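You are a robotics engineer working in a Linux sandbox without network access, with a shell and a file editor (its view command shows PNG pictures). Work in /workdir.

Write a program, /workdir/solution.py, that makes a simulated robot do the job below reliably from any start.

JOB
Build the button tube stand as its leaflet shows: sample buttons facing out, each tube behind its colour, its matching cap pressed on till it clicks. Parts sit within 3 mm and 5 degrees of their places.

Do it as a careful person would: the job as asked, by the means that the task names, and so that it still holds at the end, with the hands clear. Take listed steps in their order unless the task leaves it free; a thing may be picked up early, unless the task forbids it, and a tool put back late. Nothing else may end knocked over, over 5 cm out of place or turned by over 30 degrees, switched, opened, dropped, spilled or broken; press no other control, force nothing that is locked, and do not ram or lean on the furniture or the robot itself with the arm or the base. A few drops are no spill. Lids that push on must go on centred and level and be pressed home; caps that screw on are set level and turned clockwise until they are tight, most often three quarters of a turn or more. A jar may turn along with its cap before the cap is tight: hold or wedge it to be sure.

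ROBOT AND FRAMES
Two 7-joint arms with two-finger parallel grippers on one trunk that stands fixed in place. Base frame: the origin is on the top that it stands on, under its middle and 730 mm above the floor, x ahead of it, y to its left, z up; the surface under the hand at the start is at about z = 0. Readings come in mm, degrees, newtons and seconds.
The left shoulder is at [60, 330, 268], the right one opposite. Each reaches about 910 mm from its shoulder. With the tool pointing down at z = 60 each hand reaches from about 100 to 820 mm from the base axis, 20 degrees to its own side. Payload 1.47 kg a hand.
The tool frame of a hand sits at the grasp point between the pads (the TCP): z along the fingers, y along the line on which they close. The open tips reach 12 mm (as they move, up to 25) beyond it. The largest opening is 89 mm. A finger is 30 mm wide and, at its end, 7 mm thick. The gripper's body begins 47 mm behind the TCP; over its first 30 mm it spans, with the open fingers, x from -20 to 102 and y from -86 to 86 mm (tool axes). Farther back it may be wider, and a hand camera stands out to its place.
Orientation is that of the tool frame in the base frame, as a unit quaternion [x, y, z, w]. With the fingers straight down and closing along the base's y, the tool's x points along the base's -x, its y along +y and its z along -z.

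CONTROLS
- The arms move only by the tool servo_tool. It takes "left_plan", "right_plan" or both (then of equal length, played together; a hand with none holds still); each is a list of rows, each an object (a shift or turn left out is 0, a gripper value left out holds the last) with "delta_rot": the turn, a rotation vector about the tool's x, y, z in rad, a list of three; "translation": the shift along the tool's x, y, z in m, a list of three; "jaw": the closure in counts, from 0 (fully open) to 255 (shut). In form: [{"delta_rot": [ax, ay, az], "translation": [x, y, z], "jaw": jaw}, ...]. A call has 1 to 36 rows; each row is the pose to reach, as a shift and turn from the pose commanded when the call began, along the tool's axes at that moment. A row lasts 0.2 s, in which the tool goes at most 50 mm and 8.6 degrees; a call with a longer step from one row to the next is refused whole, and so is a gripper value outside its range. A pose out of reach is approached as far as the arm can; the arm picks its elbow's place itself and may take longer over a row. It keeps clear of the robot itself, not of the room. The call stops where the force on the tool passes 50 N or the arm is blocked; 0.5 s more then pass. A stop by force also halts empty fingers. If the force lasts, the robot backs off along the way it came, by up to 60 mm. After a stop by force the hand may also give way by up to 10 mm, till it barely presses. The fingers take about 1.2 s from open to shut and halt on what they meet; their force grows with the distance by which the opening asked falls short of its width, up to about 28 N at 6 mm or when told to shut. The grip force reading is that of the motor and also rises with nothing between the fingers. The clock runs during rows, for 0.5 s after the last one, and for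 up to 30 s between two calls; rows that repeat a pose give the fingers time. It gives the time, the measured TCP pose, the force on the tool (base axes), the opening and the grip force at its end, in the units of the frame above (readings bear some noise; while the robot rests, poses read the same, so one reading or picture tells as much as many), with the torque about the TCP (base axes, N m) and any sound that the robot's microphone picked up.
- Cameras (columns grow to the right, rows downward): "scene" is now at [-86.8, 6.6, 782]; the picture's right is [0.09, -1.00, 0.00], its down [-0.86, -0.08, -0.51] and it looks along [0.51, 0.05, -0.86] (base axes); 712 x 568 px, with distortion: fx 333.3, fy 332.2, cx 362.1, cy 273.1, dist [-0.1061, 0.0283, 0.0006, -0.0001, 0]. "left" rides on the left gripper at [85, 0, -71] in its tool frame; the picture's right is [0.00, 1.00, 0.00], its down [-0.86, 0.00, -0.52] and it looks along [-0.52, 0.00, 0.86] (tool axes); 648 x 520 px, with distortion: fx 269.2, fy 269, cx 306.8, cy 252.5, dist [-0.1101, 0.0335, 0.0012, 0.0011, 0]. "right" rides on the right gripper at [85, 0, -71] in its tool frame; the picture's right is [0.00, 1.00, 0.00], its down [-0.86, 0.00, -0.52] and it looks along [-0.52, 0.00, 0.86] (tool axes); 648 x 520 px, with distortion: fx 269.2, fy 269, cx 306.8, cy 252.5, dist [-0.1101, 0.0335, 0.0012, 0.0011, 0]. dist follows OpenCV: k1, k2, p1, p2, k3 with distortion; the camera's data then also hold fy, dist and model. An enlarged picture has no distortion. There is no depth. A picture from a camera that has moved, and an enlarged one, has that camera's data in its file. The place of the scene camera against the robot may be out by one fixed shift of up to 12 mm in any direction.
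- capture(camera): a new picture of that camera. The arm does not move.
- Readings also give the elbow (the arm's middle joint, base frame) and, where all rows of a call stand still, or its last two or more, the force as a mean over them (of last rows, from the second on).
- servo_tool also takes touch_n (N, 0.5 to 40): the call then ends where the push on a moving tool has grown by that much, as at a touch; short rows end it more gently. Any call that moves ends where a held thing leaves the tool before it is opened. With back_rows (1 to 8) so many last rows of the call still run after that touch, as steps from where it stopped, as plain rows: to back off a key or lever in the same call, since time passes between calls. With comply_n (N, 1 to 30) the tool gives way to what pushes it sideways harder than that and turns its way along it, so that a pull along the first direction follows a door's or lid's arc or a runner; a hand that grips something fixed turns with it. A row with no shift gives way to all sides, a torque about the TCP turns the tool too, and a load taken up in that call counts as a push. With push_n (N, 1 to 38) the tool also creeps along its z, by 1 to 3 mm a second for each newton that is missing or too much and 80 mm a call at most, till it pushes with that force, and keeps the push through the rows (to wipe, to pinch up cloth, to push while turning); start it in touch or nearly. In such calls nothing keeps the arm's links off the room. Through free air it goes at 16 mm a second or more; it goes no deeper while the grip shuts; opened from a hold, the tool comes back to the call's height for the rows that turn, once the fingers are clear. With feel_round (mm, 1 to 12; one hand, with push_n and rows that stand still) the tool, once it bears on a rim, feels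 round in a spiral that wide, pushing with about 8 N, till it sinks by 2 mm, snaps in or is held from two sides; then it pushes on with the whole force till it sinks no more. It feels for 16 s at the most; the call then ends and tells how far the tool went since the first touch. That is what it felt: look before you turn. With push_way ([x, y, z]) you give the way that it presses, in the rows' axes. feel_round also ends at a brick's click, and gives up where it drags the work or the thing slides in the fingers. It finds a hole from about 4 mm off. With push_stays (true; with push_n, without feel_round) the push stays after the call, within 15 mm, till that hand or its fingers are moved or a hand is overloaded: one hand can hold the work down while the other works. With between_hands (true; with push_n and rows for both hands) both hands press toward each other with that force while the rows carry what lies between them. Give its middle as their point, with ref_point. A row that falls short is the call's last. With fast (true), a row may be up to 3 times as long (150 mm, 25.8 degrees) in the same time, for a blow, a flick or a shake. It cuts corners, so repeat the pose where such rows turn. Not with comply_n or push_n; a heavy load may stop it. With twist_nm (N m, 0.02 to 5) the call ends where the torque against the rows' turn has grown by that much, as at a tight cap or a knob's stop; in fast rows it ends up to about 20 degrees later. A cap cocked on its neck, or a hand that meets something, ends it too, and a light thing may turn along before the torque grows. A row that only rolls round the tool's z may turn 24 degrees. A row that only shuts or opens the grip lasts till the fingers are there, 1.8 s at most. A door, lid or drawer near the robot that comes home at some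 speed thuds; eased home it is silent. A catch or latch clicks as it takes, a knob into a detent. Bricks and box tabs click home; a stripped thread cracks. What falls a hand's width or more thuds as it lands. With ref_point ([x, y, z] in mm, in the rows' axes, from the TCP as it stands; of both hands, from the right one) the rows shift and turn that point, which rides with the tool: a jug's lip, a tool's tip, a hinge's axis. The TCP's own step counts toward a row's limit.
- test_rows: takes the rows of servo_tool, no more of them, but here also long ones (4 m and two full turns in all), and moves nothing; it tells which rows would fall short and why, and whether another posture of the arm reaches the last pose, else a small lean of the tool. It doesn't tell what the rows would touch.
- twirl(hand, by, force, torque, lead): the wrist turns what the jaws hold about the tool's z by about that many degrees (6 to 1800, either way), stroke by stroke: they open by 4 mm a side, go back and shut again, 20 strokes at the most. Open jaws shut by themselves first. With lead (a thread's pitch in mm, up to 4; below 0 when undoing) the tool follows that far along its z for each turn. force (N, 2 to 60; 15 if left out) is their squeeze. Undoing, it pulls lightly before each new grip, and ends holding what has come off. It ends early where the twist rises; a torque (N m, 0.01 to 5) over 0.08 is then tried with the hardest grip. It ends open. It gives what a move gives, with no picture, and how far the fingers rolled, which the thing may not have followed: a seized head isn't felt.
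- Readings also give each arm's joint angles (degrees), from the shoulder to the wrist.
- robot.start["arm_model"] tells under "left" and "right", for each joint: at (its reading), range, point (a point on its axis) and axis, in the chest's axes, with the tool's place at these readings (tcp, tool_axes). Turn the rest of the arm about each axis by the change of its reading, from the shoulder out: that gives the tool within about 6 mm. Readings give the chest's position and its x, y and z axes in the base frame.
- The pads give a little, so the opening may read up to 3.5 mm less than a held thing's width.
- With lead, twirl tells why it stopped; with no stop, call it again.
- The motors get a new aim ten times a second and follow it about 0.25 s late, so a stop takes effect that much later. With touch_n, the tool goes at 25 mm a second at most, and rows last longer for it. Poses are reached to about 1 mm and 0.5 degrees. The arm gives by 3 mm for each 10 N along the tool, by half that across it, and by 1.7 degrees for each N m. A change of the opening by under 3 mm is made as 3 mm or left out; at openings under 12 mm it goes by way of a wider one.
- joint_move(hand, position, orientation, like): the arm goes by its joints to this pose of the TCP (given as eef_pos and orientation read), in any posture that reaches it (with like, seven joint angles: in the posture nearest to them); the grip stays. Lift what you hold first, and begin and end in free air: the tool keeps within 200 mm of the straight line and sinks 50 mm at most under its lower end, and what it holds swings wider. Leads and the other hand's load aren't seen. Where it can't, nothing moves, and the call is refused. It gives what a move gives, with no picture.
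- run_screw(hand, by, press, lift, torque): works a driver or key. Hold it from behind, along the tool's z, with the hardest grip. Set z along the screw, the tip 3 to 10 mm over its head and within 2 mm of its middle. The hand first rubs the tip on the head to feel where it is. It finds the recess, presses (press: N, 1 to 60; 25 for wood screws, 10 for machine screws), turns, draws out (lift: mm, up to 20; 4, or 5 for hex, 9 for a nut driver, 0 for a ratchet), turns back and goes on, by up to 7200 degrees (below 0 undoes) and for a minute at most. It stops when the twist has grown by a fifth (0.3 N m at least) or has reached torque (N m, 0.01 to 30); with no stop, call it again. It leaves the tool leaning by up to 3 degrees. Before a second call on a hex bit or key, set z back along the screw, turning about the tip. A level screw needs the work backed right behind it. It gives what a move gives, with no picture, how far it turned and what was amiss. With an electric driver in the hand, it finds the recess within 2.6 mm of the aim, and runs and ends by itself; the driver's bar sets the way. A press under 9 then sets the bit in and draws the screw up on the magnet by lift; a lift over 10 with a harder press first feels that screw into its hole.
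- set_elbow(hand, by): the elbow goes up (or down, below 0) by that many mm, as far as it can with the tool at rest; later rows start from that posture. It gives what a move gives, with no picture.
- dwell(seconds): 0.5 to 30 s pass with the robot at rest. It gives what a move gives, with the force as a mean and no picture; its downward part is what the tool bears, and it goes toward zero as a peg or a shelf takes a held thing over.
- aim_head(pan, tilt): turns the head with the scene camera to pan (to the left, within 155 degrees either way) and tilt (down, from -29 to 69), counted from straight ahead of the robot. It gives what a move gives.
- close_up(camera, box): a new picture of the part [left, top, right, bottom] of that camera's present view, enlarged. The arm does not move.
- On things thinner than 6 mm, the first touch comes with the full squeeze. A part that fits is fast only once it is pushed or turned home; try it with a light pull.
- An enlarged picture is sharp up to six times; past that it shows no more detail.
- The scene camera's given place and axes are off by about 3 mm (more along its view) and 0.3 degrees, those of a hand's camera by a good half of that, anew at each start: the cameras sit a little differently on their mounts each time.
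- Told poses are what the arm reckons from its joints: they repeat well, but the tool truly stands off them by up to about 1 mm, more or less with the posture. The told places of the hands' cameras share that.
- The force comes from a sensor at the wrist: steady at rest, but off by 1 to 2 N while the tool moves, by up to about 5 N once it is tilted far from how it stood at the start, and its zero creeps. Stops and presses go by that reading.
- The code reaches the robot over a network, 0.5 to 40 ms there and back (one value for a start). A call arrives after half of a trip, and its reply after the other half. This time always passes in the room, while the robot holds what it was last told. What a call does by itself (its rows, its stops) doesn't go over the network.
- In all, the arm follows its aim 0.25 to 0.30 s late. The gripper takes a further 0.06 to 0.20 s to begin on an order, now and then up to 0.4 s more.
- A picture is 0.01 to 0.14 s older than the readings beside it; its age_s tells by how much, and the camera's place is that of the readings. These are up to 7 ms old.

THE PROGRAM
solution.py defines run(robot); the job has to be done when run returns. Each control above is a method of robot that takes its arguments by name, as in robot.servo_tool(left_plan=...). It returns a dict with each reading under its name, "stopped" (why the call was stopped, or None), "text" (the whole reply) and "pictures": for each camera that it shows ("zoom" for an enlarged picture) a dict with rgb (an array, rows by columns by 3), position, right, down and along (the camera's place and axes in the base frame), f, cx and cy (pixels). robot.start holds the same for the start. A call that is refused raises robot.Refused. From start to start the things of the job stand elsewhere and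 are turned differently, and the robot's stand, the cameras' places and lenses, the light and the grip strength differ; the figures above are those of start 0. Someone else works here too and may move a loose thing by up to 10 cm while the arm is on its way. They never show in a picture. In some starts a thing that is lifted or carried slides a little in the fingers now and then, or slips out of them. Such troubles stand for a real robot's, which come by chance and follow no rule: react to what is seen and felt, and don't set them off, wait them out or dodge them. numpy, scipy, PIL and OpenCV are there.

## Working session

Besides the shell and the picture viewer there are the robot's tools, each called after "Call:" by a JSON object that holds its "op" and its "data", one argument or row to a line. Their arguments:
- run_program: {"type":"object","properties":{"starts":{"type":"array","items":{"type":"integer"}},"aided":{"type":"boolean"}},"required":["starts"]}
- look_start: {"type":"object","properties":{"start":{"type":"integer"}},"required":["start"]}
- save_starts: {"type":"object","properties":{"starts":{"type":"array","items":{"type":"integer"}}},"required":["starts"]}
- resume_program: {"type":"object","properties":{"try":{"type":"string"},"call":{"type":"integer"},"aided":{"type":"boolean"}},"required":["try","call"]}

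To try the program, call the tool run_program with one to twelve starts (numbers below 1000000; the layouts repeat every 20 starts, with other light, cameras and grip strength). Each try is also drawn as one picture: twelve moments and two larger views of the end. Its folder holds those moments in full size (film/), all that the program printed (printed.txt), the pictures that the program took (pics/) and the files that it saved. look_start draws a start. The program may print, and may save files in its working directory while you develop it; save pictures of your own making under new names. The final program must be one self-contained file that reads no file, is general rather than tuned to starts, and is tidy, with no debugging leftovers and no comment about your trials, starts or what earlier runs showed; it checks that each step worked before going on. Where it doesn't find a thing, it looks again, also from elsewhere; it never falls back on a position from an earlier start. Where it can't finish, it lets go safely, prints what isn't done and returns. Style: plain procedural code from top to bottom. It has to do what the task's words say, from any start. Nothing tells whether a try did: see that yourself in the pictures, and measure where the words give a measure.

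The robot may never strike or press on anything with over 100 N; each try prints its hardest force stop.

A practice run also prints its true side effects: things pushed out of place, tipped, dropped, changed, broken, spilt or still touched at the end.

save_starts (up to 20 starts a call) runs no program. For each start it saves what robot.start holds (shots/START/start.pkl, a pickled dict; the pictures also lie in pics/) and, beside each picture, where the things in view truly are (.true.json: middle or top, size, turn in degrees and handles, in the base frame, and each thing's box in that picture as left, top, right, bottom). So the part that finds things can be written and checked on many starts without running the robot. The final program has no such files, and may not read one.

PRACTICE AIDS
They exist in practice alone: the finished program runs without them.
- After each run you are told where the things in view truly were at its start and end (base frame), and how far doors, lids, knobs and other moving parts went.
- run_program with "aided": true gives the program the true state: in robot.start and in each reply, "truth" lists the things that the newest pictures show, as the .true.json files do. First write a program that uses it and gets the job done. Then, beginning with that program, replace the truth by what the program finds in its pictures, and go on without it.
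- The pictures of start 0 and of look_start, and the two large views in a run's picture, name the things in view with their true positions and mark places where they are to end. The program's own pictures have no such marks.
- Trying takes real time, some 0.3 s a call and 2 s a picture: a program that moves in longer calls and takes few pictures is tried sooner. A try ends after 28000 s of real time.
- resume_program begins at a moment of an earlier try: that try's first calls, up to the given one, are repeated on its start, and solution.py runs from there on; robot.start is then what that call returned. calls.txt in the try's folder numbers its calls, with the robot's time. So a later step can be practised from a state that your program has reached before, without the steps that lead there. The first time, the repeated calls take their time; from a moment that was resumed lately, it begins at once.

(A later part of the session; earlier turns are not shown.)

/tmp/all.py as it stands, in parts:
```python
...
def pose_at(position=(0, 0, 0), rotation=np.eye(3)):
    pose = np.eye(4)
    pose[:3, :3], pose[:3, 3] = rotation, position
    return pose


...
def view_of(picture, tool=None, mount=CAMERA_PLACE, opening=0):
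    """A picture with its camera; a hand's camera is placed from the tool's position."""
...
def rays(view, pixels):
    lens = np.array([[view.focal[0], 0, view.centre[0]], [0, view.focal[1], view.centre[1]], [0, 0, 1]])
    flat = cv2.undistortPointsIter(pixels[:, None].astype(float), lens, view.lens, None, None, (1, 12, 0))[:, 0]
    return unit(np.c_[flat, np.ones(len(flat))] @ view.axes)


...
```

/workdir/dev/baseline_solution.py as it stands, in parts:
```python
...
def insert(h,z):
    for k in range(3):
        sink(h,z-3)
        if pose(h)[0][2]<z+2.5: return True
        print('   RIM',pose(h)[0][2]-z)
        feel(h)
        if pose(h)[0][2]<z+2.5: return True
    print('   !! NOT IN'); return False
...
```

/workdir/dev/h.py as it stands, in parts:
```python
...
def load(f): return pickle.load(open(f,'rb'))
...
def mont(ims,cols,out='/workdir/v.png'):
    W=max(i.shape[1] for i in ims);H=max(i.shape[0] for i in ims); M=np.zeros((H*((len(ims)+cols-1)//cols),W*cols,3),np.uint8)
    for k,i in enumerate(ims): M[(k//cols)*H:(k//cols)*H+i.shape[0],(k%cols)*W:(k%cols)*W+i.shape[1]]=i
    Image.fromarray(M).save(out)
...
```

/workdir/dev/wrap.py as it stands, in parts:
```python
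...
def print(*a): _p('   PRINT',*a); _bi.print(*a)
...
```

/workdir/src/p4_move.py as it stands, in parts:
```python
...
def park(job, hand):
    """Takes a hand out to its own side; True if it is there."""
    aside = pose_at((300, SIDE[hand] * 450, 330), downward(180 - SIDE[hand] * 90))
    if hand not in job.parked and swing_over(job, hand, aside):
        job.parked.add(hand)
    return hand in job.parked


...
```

Call:
{"op": "run_program", "data": {
  "starts": [61,0,58,56],
  "aided": true
}}

```text
start 61: the program ran to its end; ended at 6 s after 6 calls; force stops 0; side effects: none; picture: runs/043_start61/film.png
truly, at the start (base frame, mm): holed plate middle [405.0, 50.0, 26.0], turned -90.0 degrees; sample strip middle [488.0, 50.0, 31.0], turned -90.0 degrees; end piece middle [270.0, 295.0, 45.0], turned -90.0 degrees; end piece middle [270.0, -195.0, 45.0], turned -90.0 degrees; orange button tube middle [415.0, 345.0, 54.0], turned -90.0 degrees; pink button tube middle [350.0, 275.0, 54.0], turned -90.0 degrees; purple button tube middle [480.0, 345.0, 54.0], turned -90.0 degrees; blue button tube middle [350.0, 415.0, 54.0], turned -90.0 degrees; teal button tube middle [415.0, 415.0, 54.0], turned -90.0 degrees; white button tube middle [350.0, 345.0, 54.0], turned -90.0 degrees; black button tube middle [415.0, 275.0, 54.0], turned -90.0 degrees; orange tube cap middle [350.0, -245.0, 19.0], turned -90.0 degrees; pink tube cap middle [415.0, -315.0, 19.0], turned -90.0 degrees; purple tube cap middle [398.0, -168.0, 19.0], turned -81.0 degrees; blue tube cap middle [480.0, -245.0, 19.0], turned -90.0 degrees; teal tube cap middle [350.0, -175.0, 19.0], turned -90.0 degrees
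truly, at the end (base frame, mm): holed plate middle [405.0, 50.0, 26.0], turned -90.0 degrees; sample strip middle [488.0, 50.0, 31.0], turned -90.0 degrees; end piece middle [270.0, 295.0, 45.0], turned -90.0 degrees; end piece middle [270.0, -195.0, 45.0], turned -90.0 degrees; orange button tube middle [415.0, 345.0, 54.0], turned -90.0 degrees; pink button tube middle [350.0, 275.0, 54.0], turned -90.0 degrees; purple button tube middle [480.0, 345.0, 54.0], turned -90.0 degrees; blue button tube middle [350.0, 415.0, 54.0], turned -90.0 degrees; teal button tube middle [415.0, 415.0, 54.0], turned -90.0 degrees; white button tube middle [350.0, 345.0, 54.0], turned -90.0 degrees; black button tube middle [415.0, 275.0, 54.0], turned -90.0 degrees; orange tube cap middle [350.0, -245.0, 19.0], turned -90.0 degrees; pink tube cap middle [415.0, -315.0, 19.0], turned -90.0 degrees; purple tube cap middle [398.0, -168.0, 19.0], turned -81.0 degrees; blue tube cap middle [480.0, -245.0, 19.0], turned -90.0 degrees; teal tube cap middle [350.0, -175.0, 19.0], turned -90.0 degrees

start 0: the program ran to its end; ended at 6 s after 6 calls; force stops 0; side effects: none; picture: runs/043_start0/film.png
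truly, at the start (base frame, mm): holed plate middle [355.0, 0.0, 26.0], turned -90.0 degrees; sample strip middle [438.0, 0.0, 31.0], turned -90.0 degrees; end piece middle [220.0, 245.0, 45.0], turned -90.0 degrees; end piece middle [220.0, -245.0, 45.0], turned -90.0 degrees; orange button tube middle [365.0, 295.0, 54.0], turned -90.0 degrees; pink button tube middle [300.0, 225.0, 54.0], turned -90.0 degrees; purple button tube middle [430.0, 295.0, 54.0], turned -90.0 degrees; blue button tube middle [300.0, 365.0, 54.0], turned -90.0 degrees; teal button tube middle [365.0, 365.0, 54.0], turned -90.0 degrees; white button tube middle [300.0, 295.0, 54.0], turned -90.0 degrees; black button tube middle [365.0, 225.0, 54.0], turned -90.0 degrees; orange tube cap middle [300.0, -295.0, 19.0], turned -90.0 degrees; pink tube cap middle [384.0, -365.0, 19.0], turned 150.0 degrees; purple tube cap middle [365.0, -225.0, 19.0], turned -90.0 degrees; blue tube cap middle [433.0, -277.0, 19.0], turned 91.0 degrees; teal tube cap middle [300.0, -225.0, 19.0], turned -90.0 degrees
truly, at the end (base frame, mm): holed plate middle [355.0, 0.0, 26.0], turned -90.0 degrees; sample strip middle [438.0, 0.0, 31.0], turned -90.0 degrees; end piece middle [220.0, 245.0, 45.0], turned -90.0 degrees; end piece middle [220.0, -245.0, 45.0], turned -90.0 degrees; orange button tube middle [365.0, 295.0, 54.0], turned -90.0 degrees; pink button tube middle [300.0, 225.0, 54.0], turned -90.0 degrees; purple button tube middle [430.0, 295.0, 54.0], turned -90.0 degrees; blue button tube middle [300.0, 365.0, 54.0], turned -90.0 degrees; teal button tube middle [365.0, 365.0, 54.0], turned -90.0 degrees; white button tube middle [300.0, 295.0, 54.0], turned -90.0 degrees; black button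 tube middle [365.0, 225.0, 54.0], turned -90.0 degrees; orange tube cap middle [300.0, -295.0, 19.0], turned -90.0 degrees; pink tube cap middle [384.0, -365.0, 19.0], turned 150.0 degrees; purple tube cap middle [365.0, -225.0, 19.0], turned -90.0 degrees; blue tube cap middle [433.0, -277.0, 19.0], turned 91.0 degrees; teal tube cap middle [300.0, -225.0, 19.0], turned -90.0 degrees

start 58: the program ran to its end; ended at 6 s after 6 calls; force stops 0; side effects: none; picture: runs/043_start58/film.png
truly, at the start (base frame, mm): holed plate middle [405.0, -100.0, 26.0], turned -90.0 degrees; sample strip middle [488.0, -100.0, 31.0], turned -90.0 degrees; end piece middle [270.0, 145.0, 45.0], turned -90.0 degrees; end piece middle [270.0, -345.0, 45.0], turned -90.0 degrees; orange button tube middle [415.0, 195.0, 54.0], turned -90.0 degrees; pink button tube middle [350.0, 125.0, 54.0], turned -90.0 degrees; purple button tube middle [480.0, 195.0, 54.0], turned -90.0 degrees; blue button tube middle [350.0, 265.0, 54.0], turned -90.0 degrees; teal button tube middle [415.0, 265.0, 54.0], turned -90.0 degrees; white button tube middle [350.0, 195.0, 54.0], turned -90.0 degrees; black button tube middle [415.0, 125.0, 54.0], turned -90.0 degrees; orange tube cap middle [350.0, -395.0, 19.0], turned -90.0 degrees; pink tube cap middle [415.0, -465.0, 19.0], turned -90.0 degrees; purple tube cap middle [415.0, -325.0, 19.0], turned -90.0 degrees; blue tube cap middle [480.0, -395.0, 19.0], turned -90.0 degrees; teal tube cap middle [350.0, -325.0, 19.0], turned -90.0 degrees
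truly, at the end (base frame, mm): holed plate middle [405.0, -100.0, 26.0], turned -90.0 degrees; sample strip middle [488.0, -100.0, 31.0], turned -90.0 degrees; end piece middle [270.0, 145.0, 45.0], turned -90.0 degrees; end piece middle [270.0, -345.0, 45.0], turned -90.0 degrees; orange button tube middle [415.0, 195.0, 54.0], turned -90.0 degrees; pink button tube middle [350.0, 125.0, 54.0], turned -90.0 degrees; purple button tube middle [480.0, 195.0, 54.0], turned -90.0 degrees; blue button tube middle [350.0, 265.0, 54.0], turned -90.0 degrees; teal button tube middle [415.0, 265.0, 54.0], turned -90.0 degrees; white button tube middle [350.0, 195.0, 54.0], turned -90.0 degrees; black button tube middle [415.0, 125.0, 54.0], turned -90.0 degrees; orange tube cap middle [350.0, -395.0, 19.0], turned -90.0 degrees; pink tube cap middle [415.0, -465.0, 19.0], turned -90.0 degrees; purple tube cap middle [415.0, -325.0, 19.0], turned -90.0 degrees; blue tube cap middle [480.0, -395.0, 19.0], turned -90.0 degrees; teal tube cap middle [350.0, -325.0, 19.0], turned -90.0 degrees

start 56: the program ran to its end; ended at 6 s after 6 calls; force stops 0; side effects: none; picture: runs/043_start56/film.png
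truly, at the start (base frame, mm): holed plate middle [405.0, -150.0, 26.0], turned -90.0 degrees; sample strip middle [488.0, -150.0, 31.0], turned -90.0 degrees; end piece middle [270.0, 95.0, 45.0], turned -90.0 degrees; end piece middle [270.0, -395.0, 45.0], turned -90.0 degrees; orange button tube middle [415.0, 145.0, 54.0], turned -90.0 degrees; pink button tube middle [350.0, 75.0, 54.0], turned -90.0 degrees; purple button tube middle [480.0, 145.0, 54.0], turned -90.0 degrees; blue button tube middle [350.0, 215.0, 54.0], turned -90.0 degrees; teal button tube middle [415.0, 215.0, 54.0], turned -90.0 degrees; white button tube middle [350.0, 145.0, 54.0], turned -90.0 degrees; black button tube middle [415.0, 75.0, 54.0], turned -90.0 degrees; orange tube cap middle [350.0, -445.0, 19.0], turned -90.0 degrees; pink tube cap middle [415.0, -515.0, 19.0], turned -90.0 degrees; purple tube cap middle [402.0, -361.0, 19.0], turned 75.0 degrees; blue tube cap middle [480.0, -445.0, 19.0], turned -90.0 degrees; teal tube cap middle [350.0, -375.0, 19.0], turned -90.0 degrees
truly, at the end (base frame, mm): holed plate middle [405.0, -150.0, 26.0], turned -90.0 degrees; sample strip middle [488.0, -150.0, 31.0], turned -90.0 degrees; end piece middle [270.0, 95.0, 45.0], turned -90.0 degrees; end piece middle [270.0, -395.0, 45.0], turned -90.0 degrees; orange button tube middle [415.0, 145.0, 54.0], turned -90.0 degrees; pink button tube middle [350.0, 75.0, 54.0], turned -90.0 degrees; purple button tube middle [480.0, 145.0, 54.0], turned -90.0 degrees; blue button tube middle [350.0, 215.0, 54.0], turned -90.0 degrees; teal button tube middle [415.0, 215.0, 54.0], turned -90.0 degrees; white button tube middle [350.0, 145.0, 54.0], turned -90.0 degrees; black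 button tube middle [415.0, 75.0, 54.0], turned -90.0 degrees; orange tube cap middle [350.0, -445.0, 19.0], turned -90.0 degrees; pink tube cap middle [415.0, -515.0, 19.0], turned -90.0 degrees; purple tube cap middle [402.0, -361.0, 19.0], turned 75.0 degrees; blue tube cap middle [480.0, -445.0, 19.0], turned -90.0 degrees; teal tube cap middle [350.0, -375.0, 19.0], turned -90.0 degrees
```

```bash
cd /workdir && python - <<'E'
import sys; sys.path.insert(0,'dev')
from h import *
ims=[]
for s in (61,0):
    for p in load(f'runs/043_start{s}/up.pkl'): ims.append(cv2.resize(np.asarray(p['rgb']),None,fx=.7,fy=.7))
mont(ims,3)
E
```

```text
(no output)
```

View /workdir/v.png

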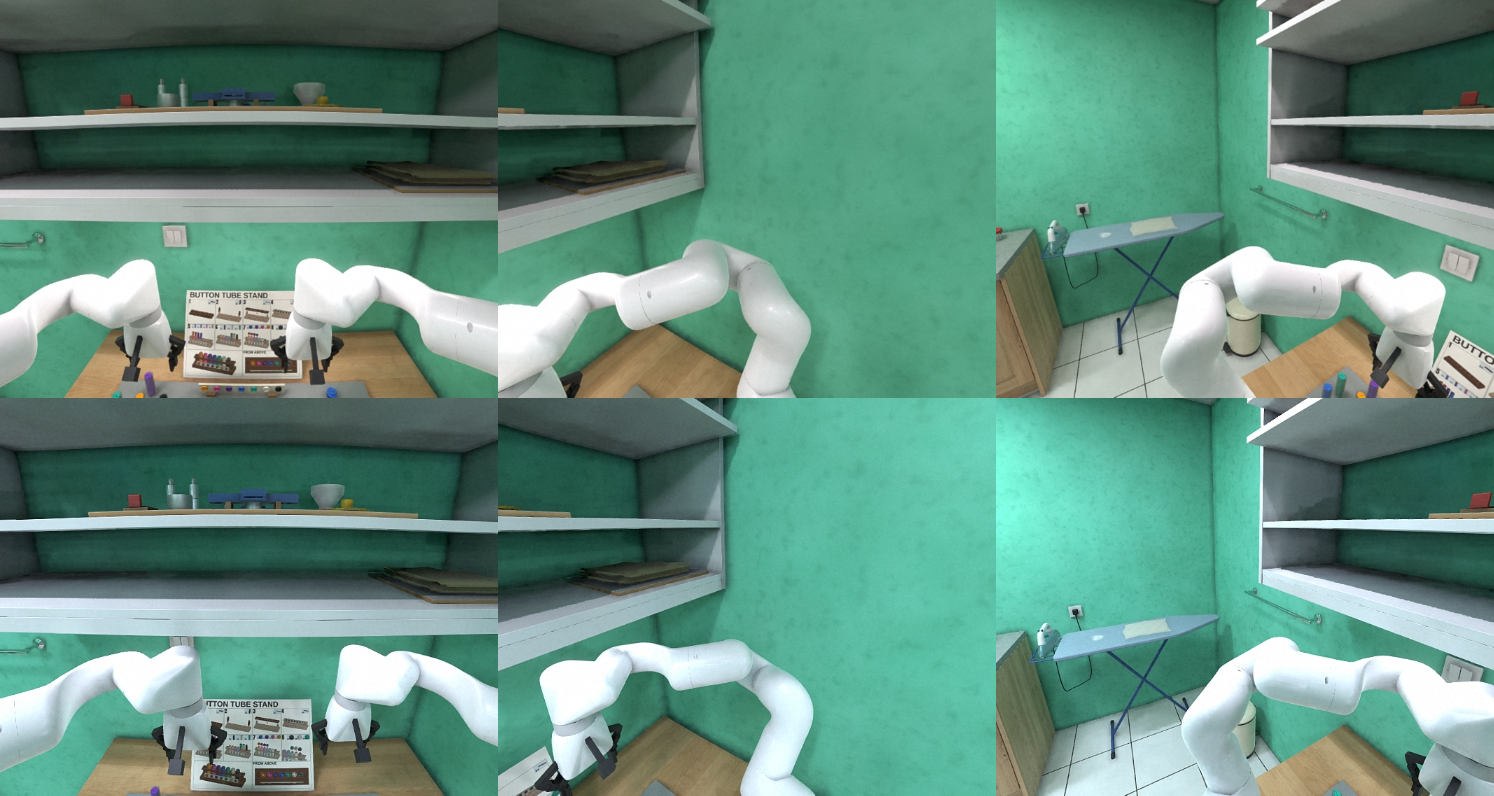

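```bash
cd /workdir && python - <<'E'
import sys; sys.path.insert(0,'dev')
from h import *
for s,x0,y0 in ((61,50,50),(0,0,0),(58,50,-100),(56,50,-150)):
    P=load(f'runs/043_start{s}/up.pkl'); v=view_of(P[0]); 
    col=v.rgb[:,380]; green=(col[:,1]-col[:,0]>35)
    r=[k for k in range(290,400) if green[k] and not green[k-1]][0]
    d=rays(v,np.array([[380.,r]]))[0]
    print(s,v.eye.round(),r,d.round(3),[(x,round(v.eye[2]+d[2]/d[0]*(x-v.eye[0]))) for x in (300,350,400,450,500)])
    if s in(61,0):
        v=view_of(P[1]); px={61:((703-498)/.7,186/.7),0:((725-498)/.7,(588-398)/.7)}[s]
        d=rays(v,np.array([px]))[0]; print('   corner',(v.eye+d*(y0-650-v.eye[1])/d[1]).round())
E
```

```text
61 [-55.   0. 855.] 318 [ 0.92 -0.05 -0.38] [(300, 707), (350, 686), (400, 665), (450, 644), (500, 623)]
   corner [ 349. -600.  690.]
0 [-55.   0. 855.] 340 [ 0.89 -0.05 -0.44] [(300, 678), (350, 654), (400, 629), (450, 604), (500, 579)]
   corner [ 309. -650.  673.]
58 [-55.   0. 855.] 323 [ 0.92 -0.05 -0.39] [(300, 705), (350, 684), (400, 663), (450, 642), (500, 621)]
56 [-55.  -0. 855.] 319 [ 0.92 -0.05 -0.38] [(300, 708), (350, 687), (400, 667), (450, 646), (500, 625)]
```

```bash
cd /workdir && python - <<'E'
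def sub(f,a,b):
    s=open(f).read(); assert s.count(a)==1,(f,a,s.count(a)); open(f,'w').write(s.replace(a,b))
sub('src/p4_move.py','''    """Takes a hand out to its own side; True if it is there."""
    aside = pose_at((300, SIDE[hand] * 450, 330)''','''    """Takes a hand out to its own side, well below the wall shelf; True if it is there."""
    aside = pose_at((300, SIDE[hand] * 450, 270)''')
E
echo "_D.update(drops=[1,1,2,2],until=2,cap=1000,range=(1,12))" > dev/xE.py; ./mk.sh dev/drop.py dev/xE.py
```

```text
(no output)
```

Call:
{"op": "run_program", "data": {
  "starts": [55,57,59,60,61,62,63,64],
  "aided": true
}}

```text
start 55: the program ran to its end; ended at 980 s after 367 calls; force stops 0; side effects: none; picture: runs/044_start55/film.png
truly, at the start (base frame, mm): holed plate middle [355.0, 0.0, 26.0], turned -90.0 degrees; sample strip middle [438.0, 0.0, 31.0], turned -90.0 degrees; end piece middle [220.0, 245.0, 45.0], turned -90.0 degrees; end piece middle [220.0, -245.0, 45.0], turned -90.0 degrees; orange button tube middle [365.0, 295.0, 54.0], turned -90.0 degrees; pink button tube middle [300.0, 225.0, 54.0], turned -90.0 degrees; purple button tube middle [430.0, 295.0, 54.0], turned -90.0 degrees; blue button tube middle [300.0, 365.0, 54.0], turned -90.0 degrees; teal button tube middle [365.0, 365.0, 54.0], turned -90.0 degrees; white button tube middle [300.0, 295.0, 54.0], turned -90.0 degrees; black button tube middle [365.0, 225.0, 54.0], turned -90.0 degrees; orange tube cap middle [300.0, -295.0, 19.0], turned -90.0 degrees; pink tube cap middle [365.0, -365.0, 19.0], turned -90.0 degrees; purple tube cap middle [373.0, -222.0, 19.0], turned -117.0 degrees; blue tube cap middle [441.0, -310.0, 19.0], turned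 -9.0 degrees; teal tube cap middle [300.0, -225.0, 19.0], turned -90.0 degrees
truly, at the end (base frame, mm): holed plate middle [355.0, 0.0, 26.0], turned -90.0 degrees; sample strip middle [438.0, 0.0, 31.0], turned -90.0 degrees; end piece middle [319.0, 50.0, 30.0], turned 0.0 degrees; end piece middle [252.0, -153.0, 56.0], turned -90.0 degrees; orange button tube middle [365.0, 295.0, 54.0], turned -90.0 degrees; pink button tube middle [300.0, 225.0, 54.0], turned -90.0 degrees; purple button tube middle [430.0, 295.0, 54.0], turned -90.0 degrees; blue button tube middle [300.0, 365.0, 54.0], turned -90.0 degrees; teal button tube middle [365.0, 365.0, 54.0], turned -90.0 degrees; white button tube middle [300.0, 295.0, 54.0], turned -90.0 degrees; black button tube middle [365.0, 225.0, 54.0], turned -90.0 degrees; orange tube cap middle [300.0, -295.0, 19.0], turned -90.0 degrees; pink tube cap middle [365.0, -365.0, 19.0], turned -90.0 degrees; purple tube cap middle [373.0, -222.0, 19.0], turned -117.0 degrees; blue tube cap middle [441.0, -310.0, 19.0], turned -9.0 degrees; teal tube cap middle [300.0, -225.0, 19.0], turned -90.0 degrees
FAILED end piece

start 57: the program ran to its end; ended at 1001 s after 333 calls; force stops 0; side effects: rack end1 is still touched; picture: runs/044_start57/film.png
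truly, at the start (base frame, mm): holed plate middle [355.0, 0.0, 26.0], turned -90.0 degrees; sample strip middle [438.0, 0.0, 31.0], turned -90.0 degrees; end piece middle [220.0, 245.0, 45.0], turned -90.0 degrees; end piece middle [220.0, -245.0, 45.0], turned -90.0 degrees; orange button tube middle [365.0, 295.0, 54.0], turned -90.0 degrees; pink button tube middle [300.0, 225.0, 54.0], turned -90.0 degrees; purple button tube middle [430.0, 295.0, 54.0], turned -90.0 degrees; blue button tube middle [300.0, 365.0, 54.0], turned -90.0 degrees; teal button tube middle [365.0, 365.0, 54.0], turned -90.0 degrees; white button tube middle [300.0, 295.0, 54.0], turned -90.0 degrees; black button tube middle [365.0, 225.0, 54.0], turned -90.0 degrees; orange tube cap middle [300.0, -295.0, 19.0], turned -90.0 degrees; pink tube cap middle [365.0, -365.0, 19.0], turned -90.0 degrees; purple tube cap middle [365.0, -225.0, 19.0], turned -90.0 degrees; blue tube cap middle [430.0, -295.0, 19.0], turned -90.0 degrees; teal tube cap middle [300.0, -225.0, 19.0], turned -90.0 degrees
truly, at the end (base frame, mm): holed plate middle [355.0, 0.0, 26.0], turned -90.0 degrees; sample strip middle [438.0, 0.0, 31.0], turned -90.0 degrees; end piece middle [270.0, 212.0, 15.0], turned -19.0 degrees; end piece middle [140.0, -174.0, 12.0], turned -180.0 degrees; orange button tube middle [365.0, 295.0, 54.0], turned -90.0 degrees; pink button tube middle [319.0, 234.0, 54.0], turned -81.0 degrees; purple button tube middle [430.0, 295.0, 54.0], turned -90.0 degrees; blue button tube middle [300.0, 365.0, 54.0], turned -90.0 degrees; teal button tube middle [365.0, 365.0, 54.0], turned -90.0 degrees; white button tube middle [300.0, 295.0, 54.0], turned -90.0 degrees; black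 button tube middle [365.0, 225.0, 54.0], turned -90.0 degrees; orange tube cap middle [300.0, -295.0, 19.0], turned -90.0 degrees; pink tube cap middle [365.0, -365.0, 19.0], turned -90.0 degrees; purple tube cap middle [365.0, -225.0, 19.0], turned -90.0 degrees; blue tube cap middle [430.0, -295.0, 19.0], turned -90.0 degrees; teal tube cap middle [300.0, -225.0, 19.0], turned -90.0 degrees
FAILED end piece
CRASH on.py", line 1514, in command
    if job.now['clock']>_D.get('cap',1300): raise SystemError('time cap')
                                            ^^^^^^^^^^^^^^^^^^^^^^^^^^^^^
SystemError: time cap

start 59: the program ran to its end; ended at 920 s after 348 calls; force stops 0; side effects: none; picture: runs/044_start59/film.png
truly, at the start (base frame, mm): holed plate middle [355.0, 0.0, 26.0], turned -90.0 degrees; sample strip middle [438.0, 0.0, 31.0], turned -90.0 degrees; end piece middle [220.0, 245.0, 45.0], turned -90.0 degrees; end piece middle [220.0, -245.0, 45.0], turned -90.0 degrees; orange button tube middle [365.0, 295.0, 54.0], turned -90.0 degrees; pink button tube middle [300.0, 225.0, 54.0], turned -90.0 degrees; purple button tube middle [430.0, 295.0, 54.0], turned -90.0 degrees; blue button tube middle [300.0, 365.0, 54.0], turned -90.0 degrees; teal button tube middle [382.0, 379.0, 54.0], turned -146.0 degrees; white button tube middle [300.0, 295.0, 54.0], turned -90.0 degrees; black button tube middle [365.0, 225.0, 54.0], turned -90.0 degrees; orange tube cap middle [300.0, -295.0, 19.0], turned -90.0 degrees; pink tube cap middle [365.0, -365.0, 19.0], turned -90.0 degrees; purple tube cap middle [381.0, -215.0, 19.0], turned 171.0 degrees; blue tube cap middle [449.0, -278.0, 19.0], turned -117.0 degrees; teal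 tube cap middle [300.0, -225.0, 19.0], turned -90.0 degrees
truly, at the end (base frame, mm): holed plate middle [355.0, 0.0, 26.0], turned -90.0 degrees; sample strip middle [438.0, 0.0, 31.0], turned -90.0 degrees; end piece middle [188.0, 208.0, 22.0], turned 69.0 degrees; end piece middle [251.0, -153.0, 56.0], turned 90.0 degrees; orange button tube middle [365.0, 295.0, 54.0], turned -90.0 degrees; pink button tube middle [301.0, 226.0, 54.0], turned -93.0 degrees; purple button tube middle [430.0, 295.0, 54.0], turned -90.0 degrees; blue button tube middle [300.0, 365.0, 54.0], turned -90.0 degrees; teal button tube middle [382.0, 379.0, 54.0], turned -146.0 degrees; white button tube middle [300.0, 295.0, 54.0], turned -90.0 degrees; black button tube middle [365.0, 225.0, 54.0], turned -90.0 degrees; orange tube cap middle [300.0, -295.0, 19.0], turned -90.0 degrees; pink tube cap middle [365.0, -365.0, 19.0], turned -90.0 degrees; purple tube cap middle [381.0, -215.0, 19.0], turned 171.0 degrees; blue tube cap middle [449.0, -278.0, 19.0], turned -117.0 degrees; teal tube cap middle [300.0, -225.0, 19.0], turned -90.0 degrees
FAILED end piece

start 60: the program ran to its end; ended at 551 s after 197 calls; force stops 0; side effects: none; picture: runs/044_start60/film.png
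truly, at the start (base frame, mm): holed plate middle [355.0, 0.0, 26.0], turned -90.0 degrees; sample strip middle [438.0, 0.0, 31.0], turned -90.0 degrees; end piece middle [220.0, 245.0, 45.0], turned -90.0 degrees; end piece middle [220.0, -245.0, 45.0], turned -90.0 degrees; orange button tube middle [365.0, 295.0, 54.0], turned -90.0 degrees; pink button tube middle [300.0, 225.0, 54.0], turned -90.0 degrees; purple button tube middle [430.0, 295.0, 54.0], turned -90.0 degrees; blue button tube middle [300.0, 365.0, 54.0], turned -90.0 degrees; teal button tube middle [365.0, 365.0, 54.0], turned -90.0 degrees; white button tube middle [300.0, 295.0, 54.0], turned -90.0 degrees; black button tube middle [365.0, 225.0, 54.0], turned -90.0 degrees; orange tube cap middle [300.0, -295.0, 19.0], turned -90.0 degrees; pink tube cap middle [384.0, -365.0, 19.0], turned 150.0 degrees; purple tube cap middle [365.0, -225.0, 19.0], turned -90.0 degrees; blue tube cap middle [433.0, -277.0, 19.0], turned 91.0 degrees; teal tube cap middle [300.0, -225.0, 19.0], turned -90.0 degrees
truly, at the end (base frame, mm): holed plate middle [355.0, 0.0, 26.0], turned -90.0 degrees; sample strip middle [438.0, 0.0, 31.0], turned -90.0 degrees; end piece middle [124.0, 147.0, 11.0], turned 0.0 degrees; end piece middle [253.0, -153.0, 56.0], turned -91.0 degrees; orange button tube middle [365.0, 295.0, 54.0], turned -90.0 degrees; pink button tube middle [300.0, 225.0, 54.0], turned -90.0 degrees; purple button tube middle [430.0, 295.0, 54.0], turned -90.0 degrees; blue button tube middle [300.0, 365.0, 54.0], turned -90.0 degrees; teal button tube middle [365.0, 365.0, 54.0], turned -90.0 degrees; white button tube middle [300.0, 295.0, 54.0], turned -90.0 degrees; black button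 tube middle [365.0, 225.0, 54.0], turned -90.0 degrees; orange tube cap middle [300.0, -295.0, 19.0], turned -90.0 degrees; pink tube cap middle [384.0, -365.0, 19.0], turned 150.0 degrees; purple tube cap middle [365.0, -225.0, 19.0], turned -90.0 degrees; blue tube cap middle [433.0, -277.0, 19.0], turned 91.0 degrees; teal tube cap middle [300.0, -225.0, 19.0], turned -90.0 degrees
FAILED end piece

start 61: the program ran to its end; ended at 1003 s after 354 calls; force stops 0; side effects: none; picture: runs/044_start61/film.png
truly, at the start (base frame, mm): holed plate middle [405.0, 50.0, 26.0], turned -90.0 degrees; sample strip middle [488.0, 50.0, 31.0], turned -90.0 degrees; end piece middle [270.0, 295.0, 45.0], turned -90.0 degrees; end piece middle [270.0, -195.0, 45.0], turned -90.0 degrees; orange button tube middle [415.0, 345.0, 54.0], turned -90.0 degrees; pink button tube middle [350.0, 275.0, 54.0], turned -90.0 degrees; purple button tube middle [480.0, 345.0, 54.0], turned -90.0 degrees; blue button tube middle [350.0, 415.0, 54.0], turned -90.0 degrees; teal button tube middle [415.0, 415.0, 54.0], turned -90.0 degrees; white button tube middle [350.0, 345.0, 54.0], turned -90.0 degrees; black button tube middle [415.0, 275.0, 54.0], turned -90.0 degrees; orange tube cap middle [350.0, -245.0, 19.0], turned -90.0 degrees; pink tube cap middle [415.0, -315.0, 19.0], turned -90.0 degrees; purple tube cap middle [398.0, -168.0, 19.0], turned -81.0 degrees; blue tube cap middle [480.0, -245.0, 19.0], turned -90.0 degrees; teal tube cap middle [350.0, -175.0, 19.0], turned -90.0 degrees
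truly, at the end (base frame, mm): holed plate middle [406.0, 50.0, 26.0], turned -90.0 degrees; sample strip middle [488.0, 50.0, 31.0], turned -90.0 degrees; end piece middle [325.0, 253.0, 15.0], turned -42.0 degrees; end piece middle [365.0, 11.0, 53.0], turned 110.0 degrees; orange button tube middle [415.0, 345.0, 54.0], turned -90.0 degrees; pink button tube middle [369.0, 281.0, 54.0], turned -86.0 degrees; purple button tube middle [480.0, 345.0, 54.0], turned -90.0 degrees; blue button tube middle [350.0, 415.0, 54.0], turned -90.0 degrees; teal button tube middle [415.0, 415.0, 54.0], turned -90.0 degrees; white button tube middle [350.0, 345.0, 54.0], turned -90.0 degrees; black button tube middle [415.0, 275.0, 54.0], turned -90.0 degrees; orange tube cap middle [350.0, -245.0, 19.0], turned -90.0 degrees; pink tube cap middle [415.0, -315.0, 19.0], turned -90.0 degrees; purple tube cap middle [398.0, -168.0, 19.0], turned -81.0 degrees; blue tube cap middle [480.0, -245.0, 19.0], turned -90.0 degrees; teal tube cap middle [350.0, -175.0, 19.0], turned -90.0 degrees
FAILED end piece
CRASH on.py", line 1514, in command
    if job.now['clock']>_D.get('cap',1300): raise SystemError('time cap')
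                                            ^^^^^^^^^^^^^^^^^^^^^^^^^^^^^
SystemError: time cap

start 62: the program ran to its end; ended at 1021 s after 374 calls; force stops 0; side effects: none; picture: runs/044_start62/film.png
truly, at the start (base frame, mm): holed plate middle [355.0, 0.0, 26.0], turned -90.0 degrees; sample strip middle [438.0, 0.0, 31.0], turned -90.0 degrees; end piece middle [220.0, 245.0, 45.0], turned -90.0 degrees; end piece middle [220.0, -245.0, 45.0], turned -90.0 degrees; orange button tube middle [365.0, 295.0, 54.0], turned -90.0 degrees; pink button tube middle [300.0, 225.0, 54.0], turned -90.0 degrees; purple button tube middle [430.0, 295.0, 54.0], turned -90.0 degrees; blue button tube middle [300.0, 365.0, 54.0], turned -90.0 degrees; teal button tube middle [365.0, 365.0, 54.0], turned -90.0 degrees; white button tube middle [300.0, 295.0, 54.0], turned -90.0 degrees; black button tube middle [365.0, 225.0, 54.0], turned -90.0 degrees; orange tube cap middle [319.0, -309.0, 19.0], turned 88.0 degrees; pink tube cap middle [365.0, -365.0, 19.0], turned -90.0 degrees; purple tube cap middle [365.0, -225.0, 19.0], turned -90.0 degrees; blue tube cap middle [441.0, -290.0, 19.0], turned 115.0 degrees; teal tube cap middle [300.0, -225.0, 19.0], turned -90.0 degrees
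truly, at the end (base frame, mm): holed plate middle [355.0, 0.0, 26.0], turned -90.0 degrees; sample strip middle [438.0, 0.0, 31.0], turned -90.0 degrees; end piece middle [259.0, 202.0, 15.0], turned -14.0 degrees; end piece middle [351.0, 4.0, 37.0], turned -16.0 degrees; orange button tube middle [365.0, 295.0, 54.0], turned -90.0 degrees; pink button tube middle [292.0, 272.0, 23.0], turned 63.0 degrees; purple button tube middle [430.0, 295.0, 54.0], turned -90.0 degrees; blue button tube middle [300.0, 365.0, 54.0], turned -90.0 degrees; teal button tube middle [365.0, 365.0, 54.0], turned -90.0 degrees; white button tube middle [302.0, 299.0, 54.0], turned -89.0 degrees; black button tube middle [365.0, 225.0, 54.0], turned -90.0 degrees; orange tube cap middle [319.0, -309.0, 19.0], turned 88.0 degrees; pink tube cap middle [365.0, -365.0, 19.0], turned -90.0 degrees; purple tube cap middle [365.0, -225.0, 19.0], turned -90.0 degrees; blue tube cap middle [441.0, -290.0, 19.0], turned 115.0 degrees; teal tube cap middle [300.0, -225.0, 19.0], turned -90.0 degrees
FAILED end piece
CRASH on.py", line 1514, in command
    if job.now['clock']>_D.get('cap',1300): raise SystemError('time cap')
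                                            ^^^^^^^^^^^^^^^^^^^^^^^^^^^^^
SystemError: time cap

start 63: the program ran to its end; ended at 856 s after 315 calls; force stops 0; side effects: pressed on wall left with the arm or base; picture: runs/044_start63/film.png
truly, at the start (base frame, mm): holed plate middle [355.0, 0.0, 26.0], turned -90.0 degrees; sample strip middle [438.0, 0.0, 31.0], turned -90.0 degrees; end piece middle [220.0, 245.0, 45.0], turned -90.0 degrees; end piece middle [220.0, -245.0, 45.0], turned -90.0 degrees; orange button tube middle [365.0, 295.0, 54.0], turned -90.0 degrees; pink button tube middle [300.0, 225.0, 54.0], turned -90.0 degrees; purple button tube middle [430.0, 295.0, 54.0], turned -90.0 degrees; blue button tube middle [300.0, 365.0, 54.0], turned -90.0 degrees; teal button tube middle [365.0, 365.0, 54.0], turned -90.0 degrees; white button tube middle [300.0, 295.0, 54.0], turned -90.0 degrees; black button tube middle [365.0, 225.0, 54.0], turned -90.0 degrees; orange tube cap middle [300.0, -295.0, 19.0], turned -90.0 degrees; pink tube cap middle [365.0, -365.0, 19.0], turned -90.0 degrees; purple tube cap middle [365.0, -225.0, 19.0], turned -90.0 degrees; blue tube cap middle [430.0, -295.0, 19.0], turned -90.0 degrees; teal tube cap middle [286.0, -207.0, 19.0], turned -18.0 degrees
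truly, at the end (base frame, mm): holed plate middle [355.0, 0.0, 26.0], turned -90.0 degrees; sample strip middle [440.0, 0.0, 31.0], turned -90.0 degrees; end piece middle [71.0, 207.0, 6.0], turned 35.0 degrees; end piece middle [403.0, 0.0, 57.0], turned 90.0 degrees; orange button tube middle [365.0, 295.0, 54.0], turned -90.0 degrees; pink button tube middle [300.0, 225.0, 54.0], turned -90.0 degrees; purple button tube middle [430.0, 295.0, 54.0], turned -90.0 degrees; blue button tube middle [300.0, 365.0, 54.0], turned -90.0 degrees; teal button tube middle [365.0, 365.0, 54.0], turned -90.0 degrees; white button tube middle [300.0, 295.0, 54.0], turned -90.0 degrees; black button tube middle [365.0, 225.0, 54.0], turned -90.0 degrees; orange tube cap middle [300.0, -295.0, 19.0], turned -90.0 degrees; pink tube cap middle [365.0, -365.0, 19.0], turned -90.0 degrees; purple tube cap middle [365.0, -225.0, 19.0], turned -90.0 degrees; blue tube cap middle [430.0, -295.0, 19.0], turned -90.0 degrees; teal tube cap middle [289.0, -210.0, 19.0], turned -20.0 degrees
FAILED end piece
FAILED end piece

start 64: the program ran to its end; ended at 1001 s after 410 calls; force stops 0; side effects: none; picture: runs/044_start64/film.png
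truly, at the start (base frame, mm): holed plate middle [355.0, 0.0, 26.0], turned -90.0 degrees; sample strip middle [438.0, 0.0, 31.0], turned -90.0 degrees; end piece middle [220.0, 245.0, 45.0], turned -90.0 degrees; end piece middle [220.0, -245.0, 45.0], turned -90.0 degrees; orange button tube middle [365.0, 295.0, 54.0], turned -90.0 degrees; pink button tube middle [300.0, 225.0, 54.0], turned -90.0 degrees; purple button tube middle [430.0, 295.0, 54.0], turned -90.0 degrees; blue button tube middle [300.0, 365.0, 54.0], turned -90.0 degrees; teal button tube middle [365.0, 365.0, 54.0], turned -90.0 degrees; white button tube middle [300.0, 295.0, 54.0], turned -90.0 degrees; black button tube middle [365.0, 225.0, 54.0], turned -90.0 degrees; orange tube cap middle [300.0, -295.0, 19.0], turned -90.0 degrees; pink tube cap middle [365.0, -365.0, 19.0], turned -90.0 degrees; purple tube cap middle [365.0, -211.0, 19.0], turned 109.0 degrees; blue tube cap middle [430.0, -295.0, 19.0], turned -90.0 degrees; teal tube cap middle [300.0, -225.0, 19.0], turned -90.0 degrees
truly, at the end (base frame, mm): holed plate middle [355.0, 0.0, 26.0], turned -90.0 degrees; sample strip middle [438.0, 0.0, 31.0], turned -90.0 degrees; end piece middle [253.0, 148.0, 56.0], turned -90.0 degrees; end piece middle [292.0, -190.0, 32.0], turned -90.0 degrees; orange button tube middle [365.0, 295.0, 54.0], turned -90.0 degrees; pink button tube middle [300.0, 225.0, 54.0], turned -90.0 degrees; purple button tube middle [430.0, 295.0, 54.0], turned -90.0 degrees; blue button tube middle [300.0, 365.0, 54.0], turned -90.0 degrees; teal button tube middle [365.0, 365.0, 54.0], turned -90.0 degrees; white button tube middle [300.0, 295.0, 54.0], turned -90.0 degrees; black button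 tube middle [365.0, 225.0, 54.0], turned -90.0 degrees; orange tube cap middle [297.0, -301.0, 19.0], turned -91.0 degrees; pink tube cap middle [365.0, -365.0, 19.0], turned -90.0 degrees; purple tube cap middle [365.0, -211.0, 19.0], turned 109.0 degrees; blue tube cap middle [430.0, -295.0, 19.0], turned -90.0 degrees; teal tube cap middle [327.0, -255.0, 19.0], turned -90.0 degrees
FAILED end piece
CRASH on.py", line 1514, in command
    if job.now['clock']>_D.get('cap',1300): raise SystemError('time cap')
                                            ^^^^^^^^^^^^^^^^^^^^^^^^^^^^^
SystemError: time cap
```

```bash
cd /workdir; python dev/lg.py runs/044_start* | sed 's/<<REFUSd>>/RF/g' | cut -c1-900
```

```text
#### runs/044_start55
end piece: DROP DROP x S0.63@[220,-245,44] e[0,-1,-1] t0.7/0 S0.63@[220,-245,44] e[0,-1,-1] t0.1/0 OK
end piece: DROP x S0.53@[140,209,29] e[-1,0,-2] t116.8/116 S0.59@[140,209,29] e[-1,0,-2] t117.0/116 DRAG S0.53@[143,177,11] e[0,-1,-2] t101.8/101 notrack:piece PICKFAIL S0.54@[143,177,11] e[0,-1,-2] t101.6/101 notrack:piece PICKFAIL S0.52@[143,177,11] e[0,-1,-2] t101.0/101 notrack:piece PICKFAIL S0.52@[143,177,11] e[0,-1,-2] t101.4/101 DRAG S0.48@[143,133,11] e[-1,-1,-2] t100.0/101 notrack:piece PICKFAIL S0.48@[143,133,11] e[-1,-1,-2] t101.3/101 notrack:piece PICKFAIL S0.50@[143,133,11] e[-1,-1,-2] t101.2/101 HO:True DROP x S0.37@[223,248,38] e[-96,198,8] t19.2/90 S0.36@[259,149,51] e[-60,99,21] t120.9/90 S0.39@[222,226,38] e[-97,176,8] t21.1/90 S0.35@[250,153,60] e[-69,103,30] t176.4/90 S0.32@[253,147,58] e[-66,97,28] t13.0/90
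#### runs/044_start57
end piece: DROP x S0.44@[219,207,22] e[-1,12,-7] t68.2/65 DRAG S0.54@[214,194,27] e[0,1,-2] t64.6/64 DRAG S0.54@[255,192,27] e[0,1,-3] t62.6/63 DRAG S0.37@[228,206,19] e[-1,15,-11] t82.1/63 S0.39@[246,161,54] e[17,-30,24] t28.8/63 S0.52@[229,191,28] e[0,0,-2] t63.1/63 DRAG S0.54@[272,191,28] e[1,1,-2] t62.5/63 DRAG S0.38@[229,206,18] e[0,17,-12] t84.1/63 S0.37@[246,153,43] e[17,-36,13] t160.6/63 S0.56@[229,189,28] e[0,0,-2] t62.1/63 DRAG S0.55@[272,189,29] e[0,0,-1] t61.6/62 DRAG S0.54@[274,200,26] e[-1,0,-2] t66.9/68 DRAG S0.54@[269,213,14] e[-1,1,-1] t89.9/90 DRAG S0.54@[269,213,14] e[-1,1,-1] t89.7/90
end piece: DROP x S0.58@[161,-212,15] e[0,1,0] t89.1/90 S0.52@[161,-212,16] e[0,1,1] t89.2/90 <<CRASH:>>
#### runs/044_start59
end piece: DROP x S0.55@[218,205,33] e[0,-1,0] t80.9/80 DRAG S0.55@[240,244,26] e[0,-1,-1] t90.4/90 ROOM S0.56@[239,244,27] e[-1,-1,0] t90.4/90 DRAG S0.53@[218,208,22] e[0,0,0] t101.6/103 DRAG S0.55@[208,208,22] e[-1,-1,-1] t101.5/103 DRAG S0.55@[200,208,23] e[0,-1,0] t102.0/102 DRAG S0.55@[193,208,23] e[-1,-1,0] t101.2/102 DRAG S0.52@[188,207,22] e[0,-1,0] t97.5/99 DRAG S0.52@[188,207,22] e[0,-1,0] t97.5/99 DRAG S0.52@[188,207,22] e[0,-1,0] t98.2/99
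end piece: DROP x S0.60@[214,-189,45] e[1,0,0] t0.6/0 DROP x S0.53@[212,-122,38] e[1,1,-1] t89.4/90 HO:True OK
#### runs/044_start60
end piece: DROP x S0.52@[142,190,32] e[1,1,1] t118.0/119 S0.55@[142,189,31] e[1,0,0] t119.1/119 DRAG S0.46@[201,57,65] e[77,-90,54] t36.5/96 S0.40@[155,144,28] e[31,-3,17] t98.2/96 S0.34@[246,155,59] e[122,8,48] t9.9/96 S0.33@[240,149,51] e[116,2,40] t27.2/96 S0.44@[188,186,73] e[64,39,62] t83.8/96
end piece: DROP DROP x S0.62@[220,-245,44] e[0,0,-1] t0.7/0 RIM OK
#### runs/044_start61
end piece: DROP x S0.62@[268,-155,33] e[1,1,0] t79.0/80 HO:True DROP x S0.35@[293,-101,45] e[-76,-107,-11] t170.9/66 S0.37@[327,171,38] e[57,-124,-7] t105.9/0 S0.36@[310,-102,50] e[-59,-108,-6] t173.2/66 S0.39@[320,173,37] e[50,-122,-8] t90.8/0 S0.39@[310,-100,52] e[-59,-106,-4] t175.1/66
end piece: DROP x S0.50@[271,212,39] e[0,0,0] t90.7/90 notrack:piece PICKFAIL S0.52@[271,212,39] e[0,0,0] t90.4/90 notrack:piece PICKFAIL S0.52@[271,212,39] e[0,0,0] t90.4/90 DRAG S0.57@[272,241,31] e[1,0,0] t69.5/69 DRAG S0.57@[312,238,32] e[0,0,0] t68.1/68 DRAG S0.52@[287,238,32] e[1,0,1] t68.5/69 DRAG S0.53@[332,238,32] e[0,0,0] t67.9/68 DRAG S0.52@[352,236,27] e[1,0,-1] t90.0/90 DRAG S0.50@[333,252,15] e[1,1,0] t89.6/90 DRAG <<CRASH:>>
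#### runs/044_start62
end piece: DROP x S0.54@[221,-146,38] e[1,0,-1] t89.6/90 HO:True DROP x S0.36@[241,-149,54] e[-110,-153,17] t24.8/90 S0.43@[456,232,128] e[236,-13,83] t143.9/0 S0.43@[166,323,27] e[-54,78,-18] t127.7/0 S0.33@[246,135,33] e[26,-110,-12] t87.3/0 S0.40@[227,-118,33] e[-124,-122,-4] t81.9/90
end piece: DROP x S0.61@[213,194,45] e[-1,0,0] t0.7/0 DROP x S0.52@[268,181,32] e[-1,0,0] t88.7/90 DRAG S0.50@[266,198,16] e[0,0,1] t89.7/90 DRAG S0.50@[220,200,16] e[0,0,1] t88.0/90 DRAG S0.52@[264,201,15] e[0,0,0] t89.6/90 DRAG S0.48@[222,203,15] e[0,0,0] t89.5/90 DRAG S0.51@[262,202,15] e[0,0,0] t89.7/90 DRAG S0.50@[219,203,15] e[1,0,0] t89.4/90 DRAG S0.51@[259,202,15] e[0,0,0] t89.7/90 <<CRASH:>>
#### runs/044_start63
end piece: DROP x S0.58@[219,215,44] e[0,1,-1] t0.4/0 DROP x S0.32@[249,154,57] e[110,5,45] t1.4/99 S0.37@[246,156,57] e[107,7,45] t8.7/99 S0.47@[139,150,11] e[0,1,-1] t98.9/99 S0.47@[139,150,12] e[0,1,0] t98.1/99 notrack:piece PICKFAIL S0.36@[198,23,50] e[127,-184,44] t166.5/90 S0.36@[247,155,58] e[176,-52,52] t9.6/90 S0.32@[245,151,48] e[174,-56,42] t166.9/90 S0.35@[250,156,58] e[179,-51,52] t5.6/90 S0.34@[139,218,39] e[68,11,33] t23.7/90
end piece: DROP x S0.60@[275,-181,34] e[1,1,-1] t89.6/90 HO:True DROP x <<246 rstopped in row 3 (right hand): the arm was blocked (forearm >> <<247 rstopped in row 2 (right hand): the arm was blocked; the comm>> S0.38@[223,-248,37] e[-180,-248,-20] t18.9/80 S0.36@[249,-161,55] e[-154,-161,-2] t23.4/80 S0.35@[244,-148,53] e[-159,-148,-4] t166.8/80 S0.36@[267,-144,28] e[-136,-144,-29] t87.3/80 S0.52@[404,1,54] e[1,1,-3] t80.5/80
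#### runs/044_start64
end piece: DROP DROP notrack:base x S0.50@[223,247,43] e[2,1,-2] t0.5/0 notrack:base x S0.47@[222,245,44] e[2,0,-1] t0.8/0 notrack:base x S0.48@[222,245,43] e[2,1,-2] t1.2/0 notrack:base x S0.49@[221,243,42] e[1,-1,-3] t2.2/0 notrack:piece PICKFAIL S0.51@[222,245,43] e[2,1,-2] t0.5/0 notrack:base x S0.49@[222,245,44] e[1,1,-1] t1.0/0 notrack:base x S0.48@[220,243,45] e[-1,-1,0] t3.9/0 DRAG S0.51@[222,245,44] e[2,0,-1] t0.9/0 notrack:base x S0.45@[251,151,53] e[-2,-1,-3] t2.3/0 notrack:base x S0.46@[255,147,54] e[2,-1,-2] t1.5/0
end piece: DROP x S0.59@[206,-194,31] e[0,0,1] t61.9/62 DRAG S0.61@[248,-190,32] e[0,1,0] t58.2/59 ROOM S0.62@[248,-191,32] e[0,0,0] t58.3/59 RF RF PICKFAIL S0.64@[248,-191,32] e[0,0,0] t58.2/59 DRAG <<CRASH:>>
```

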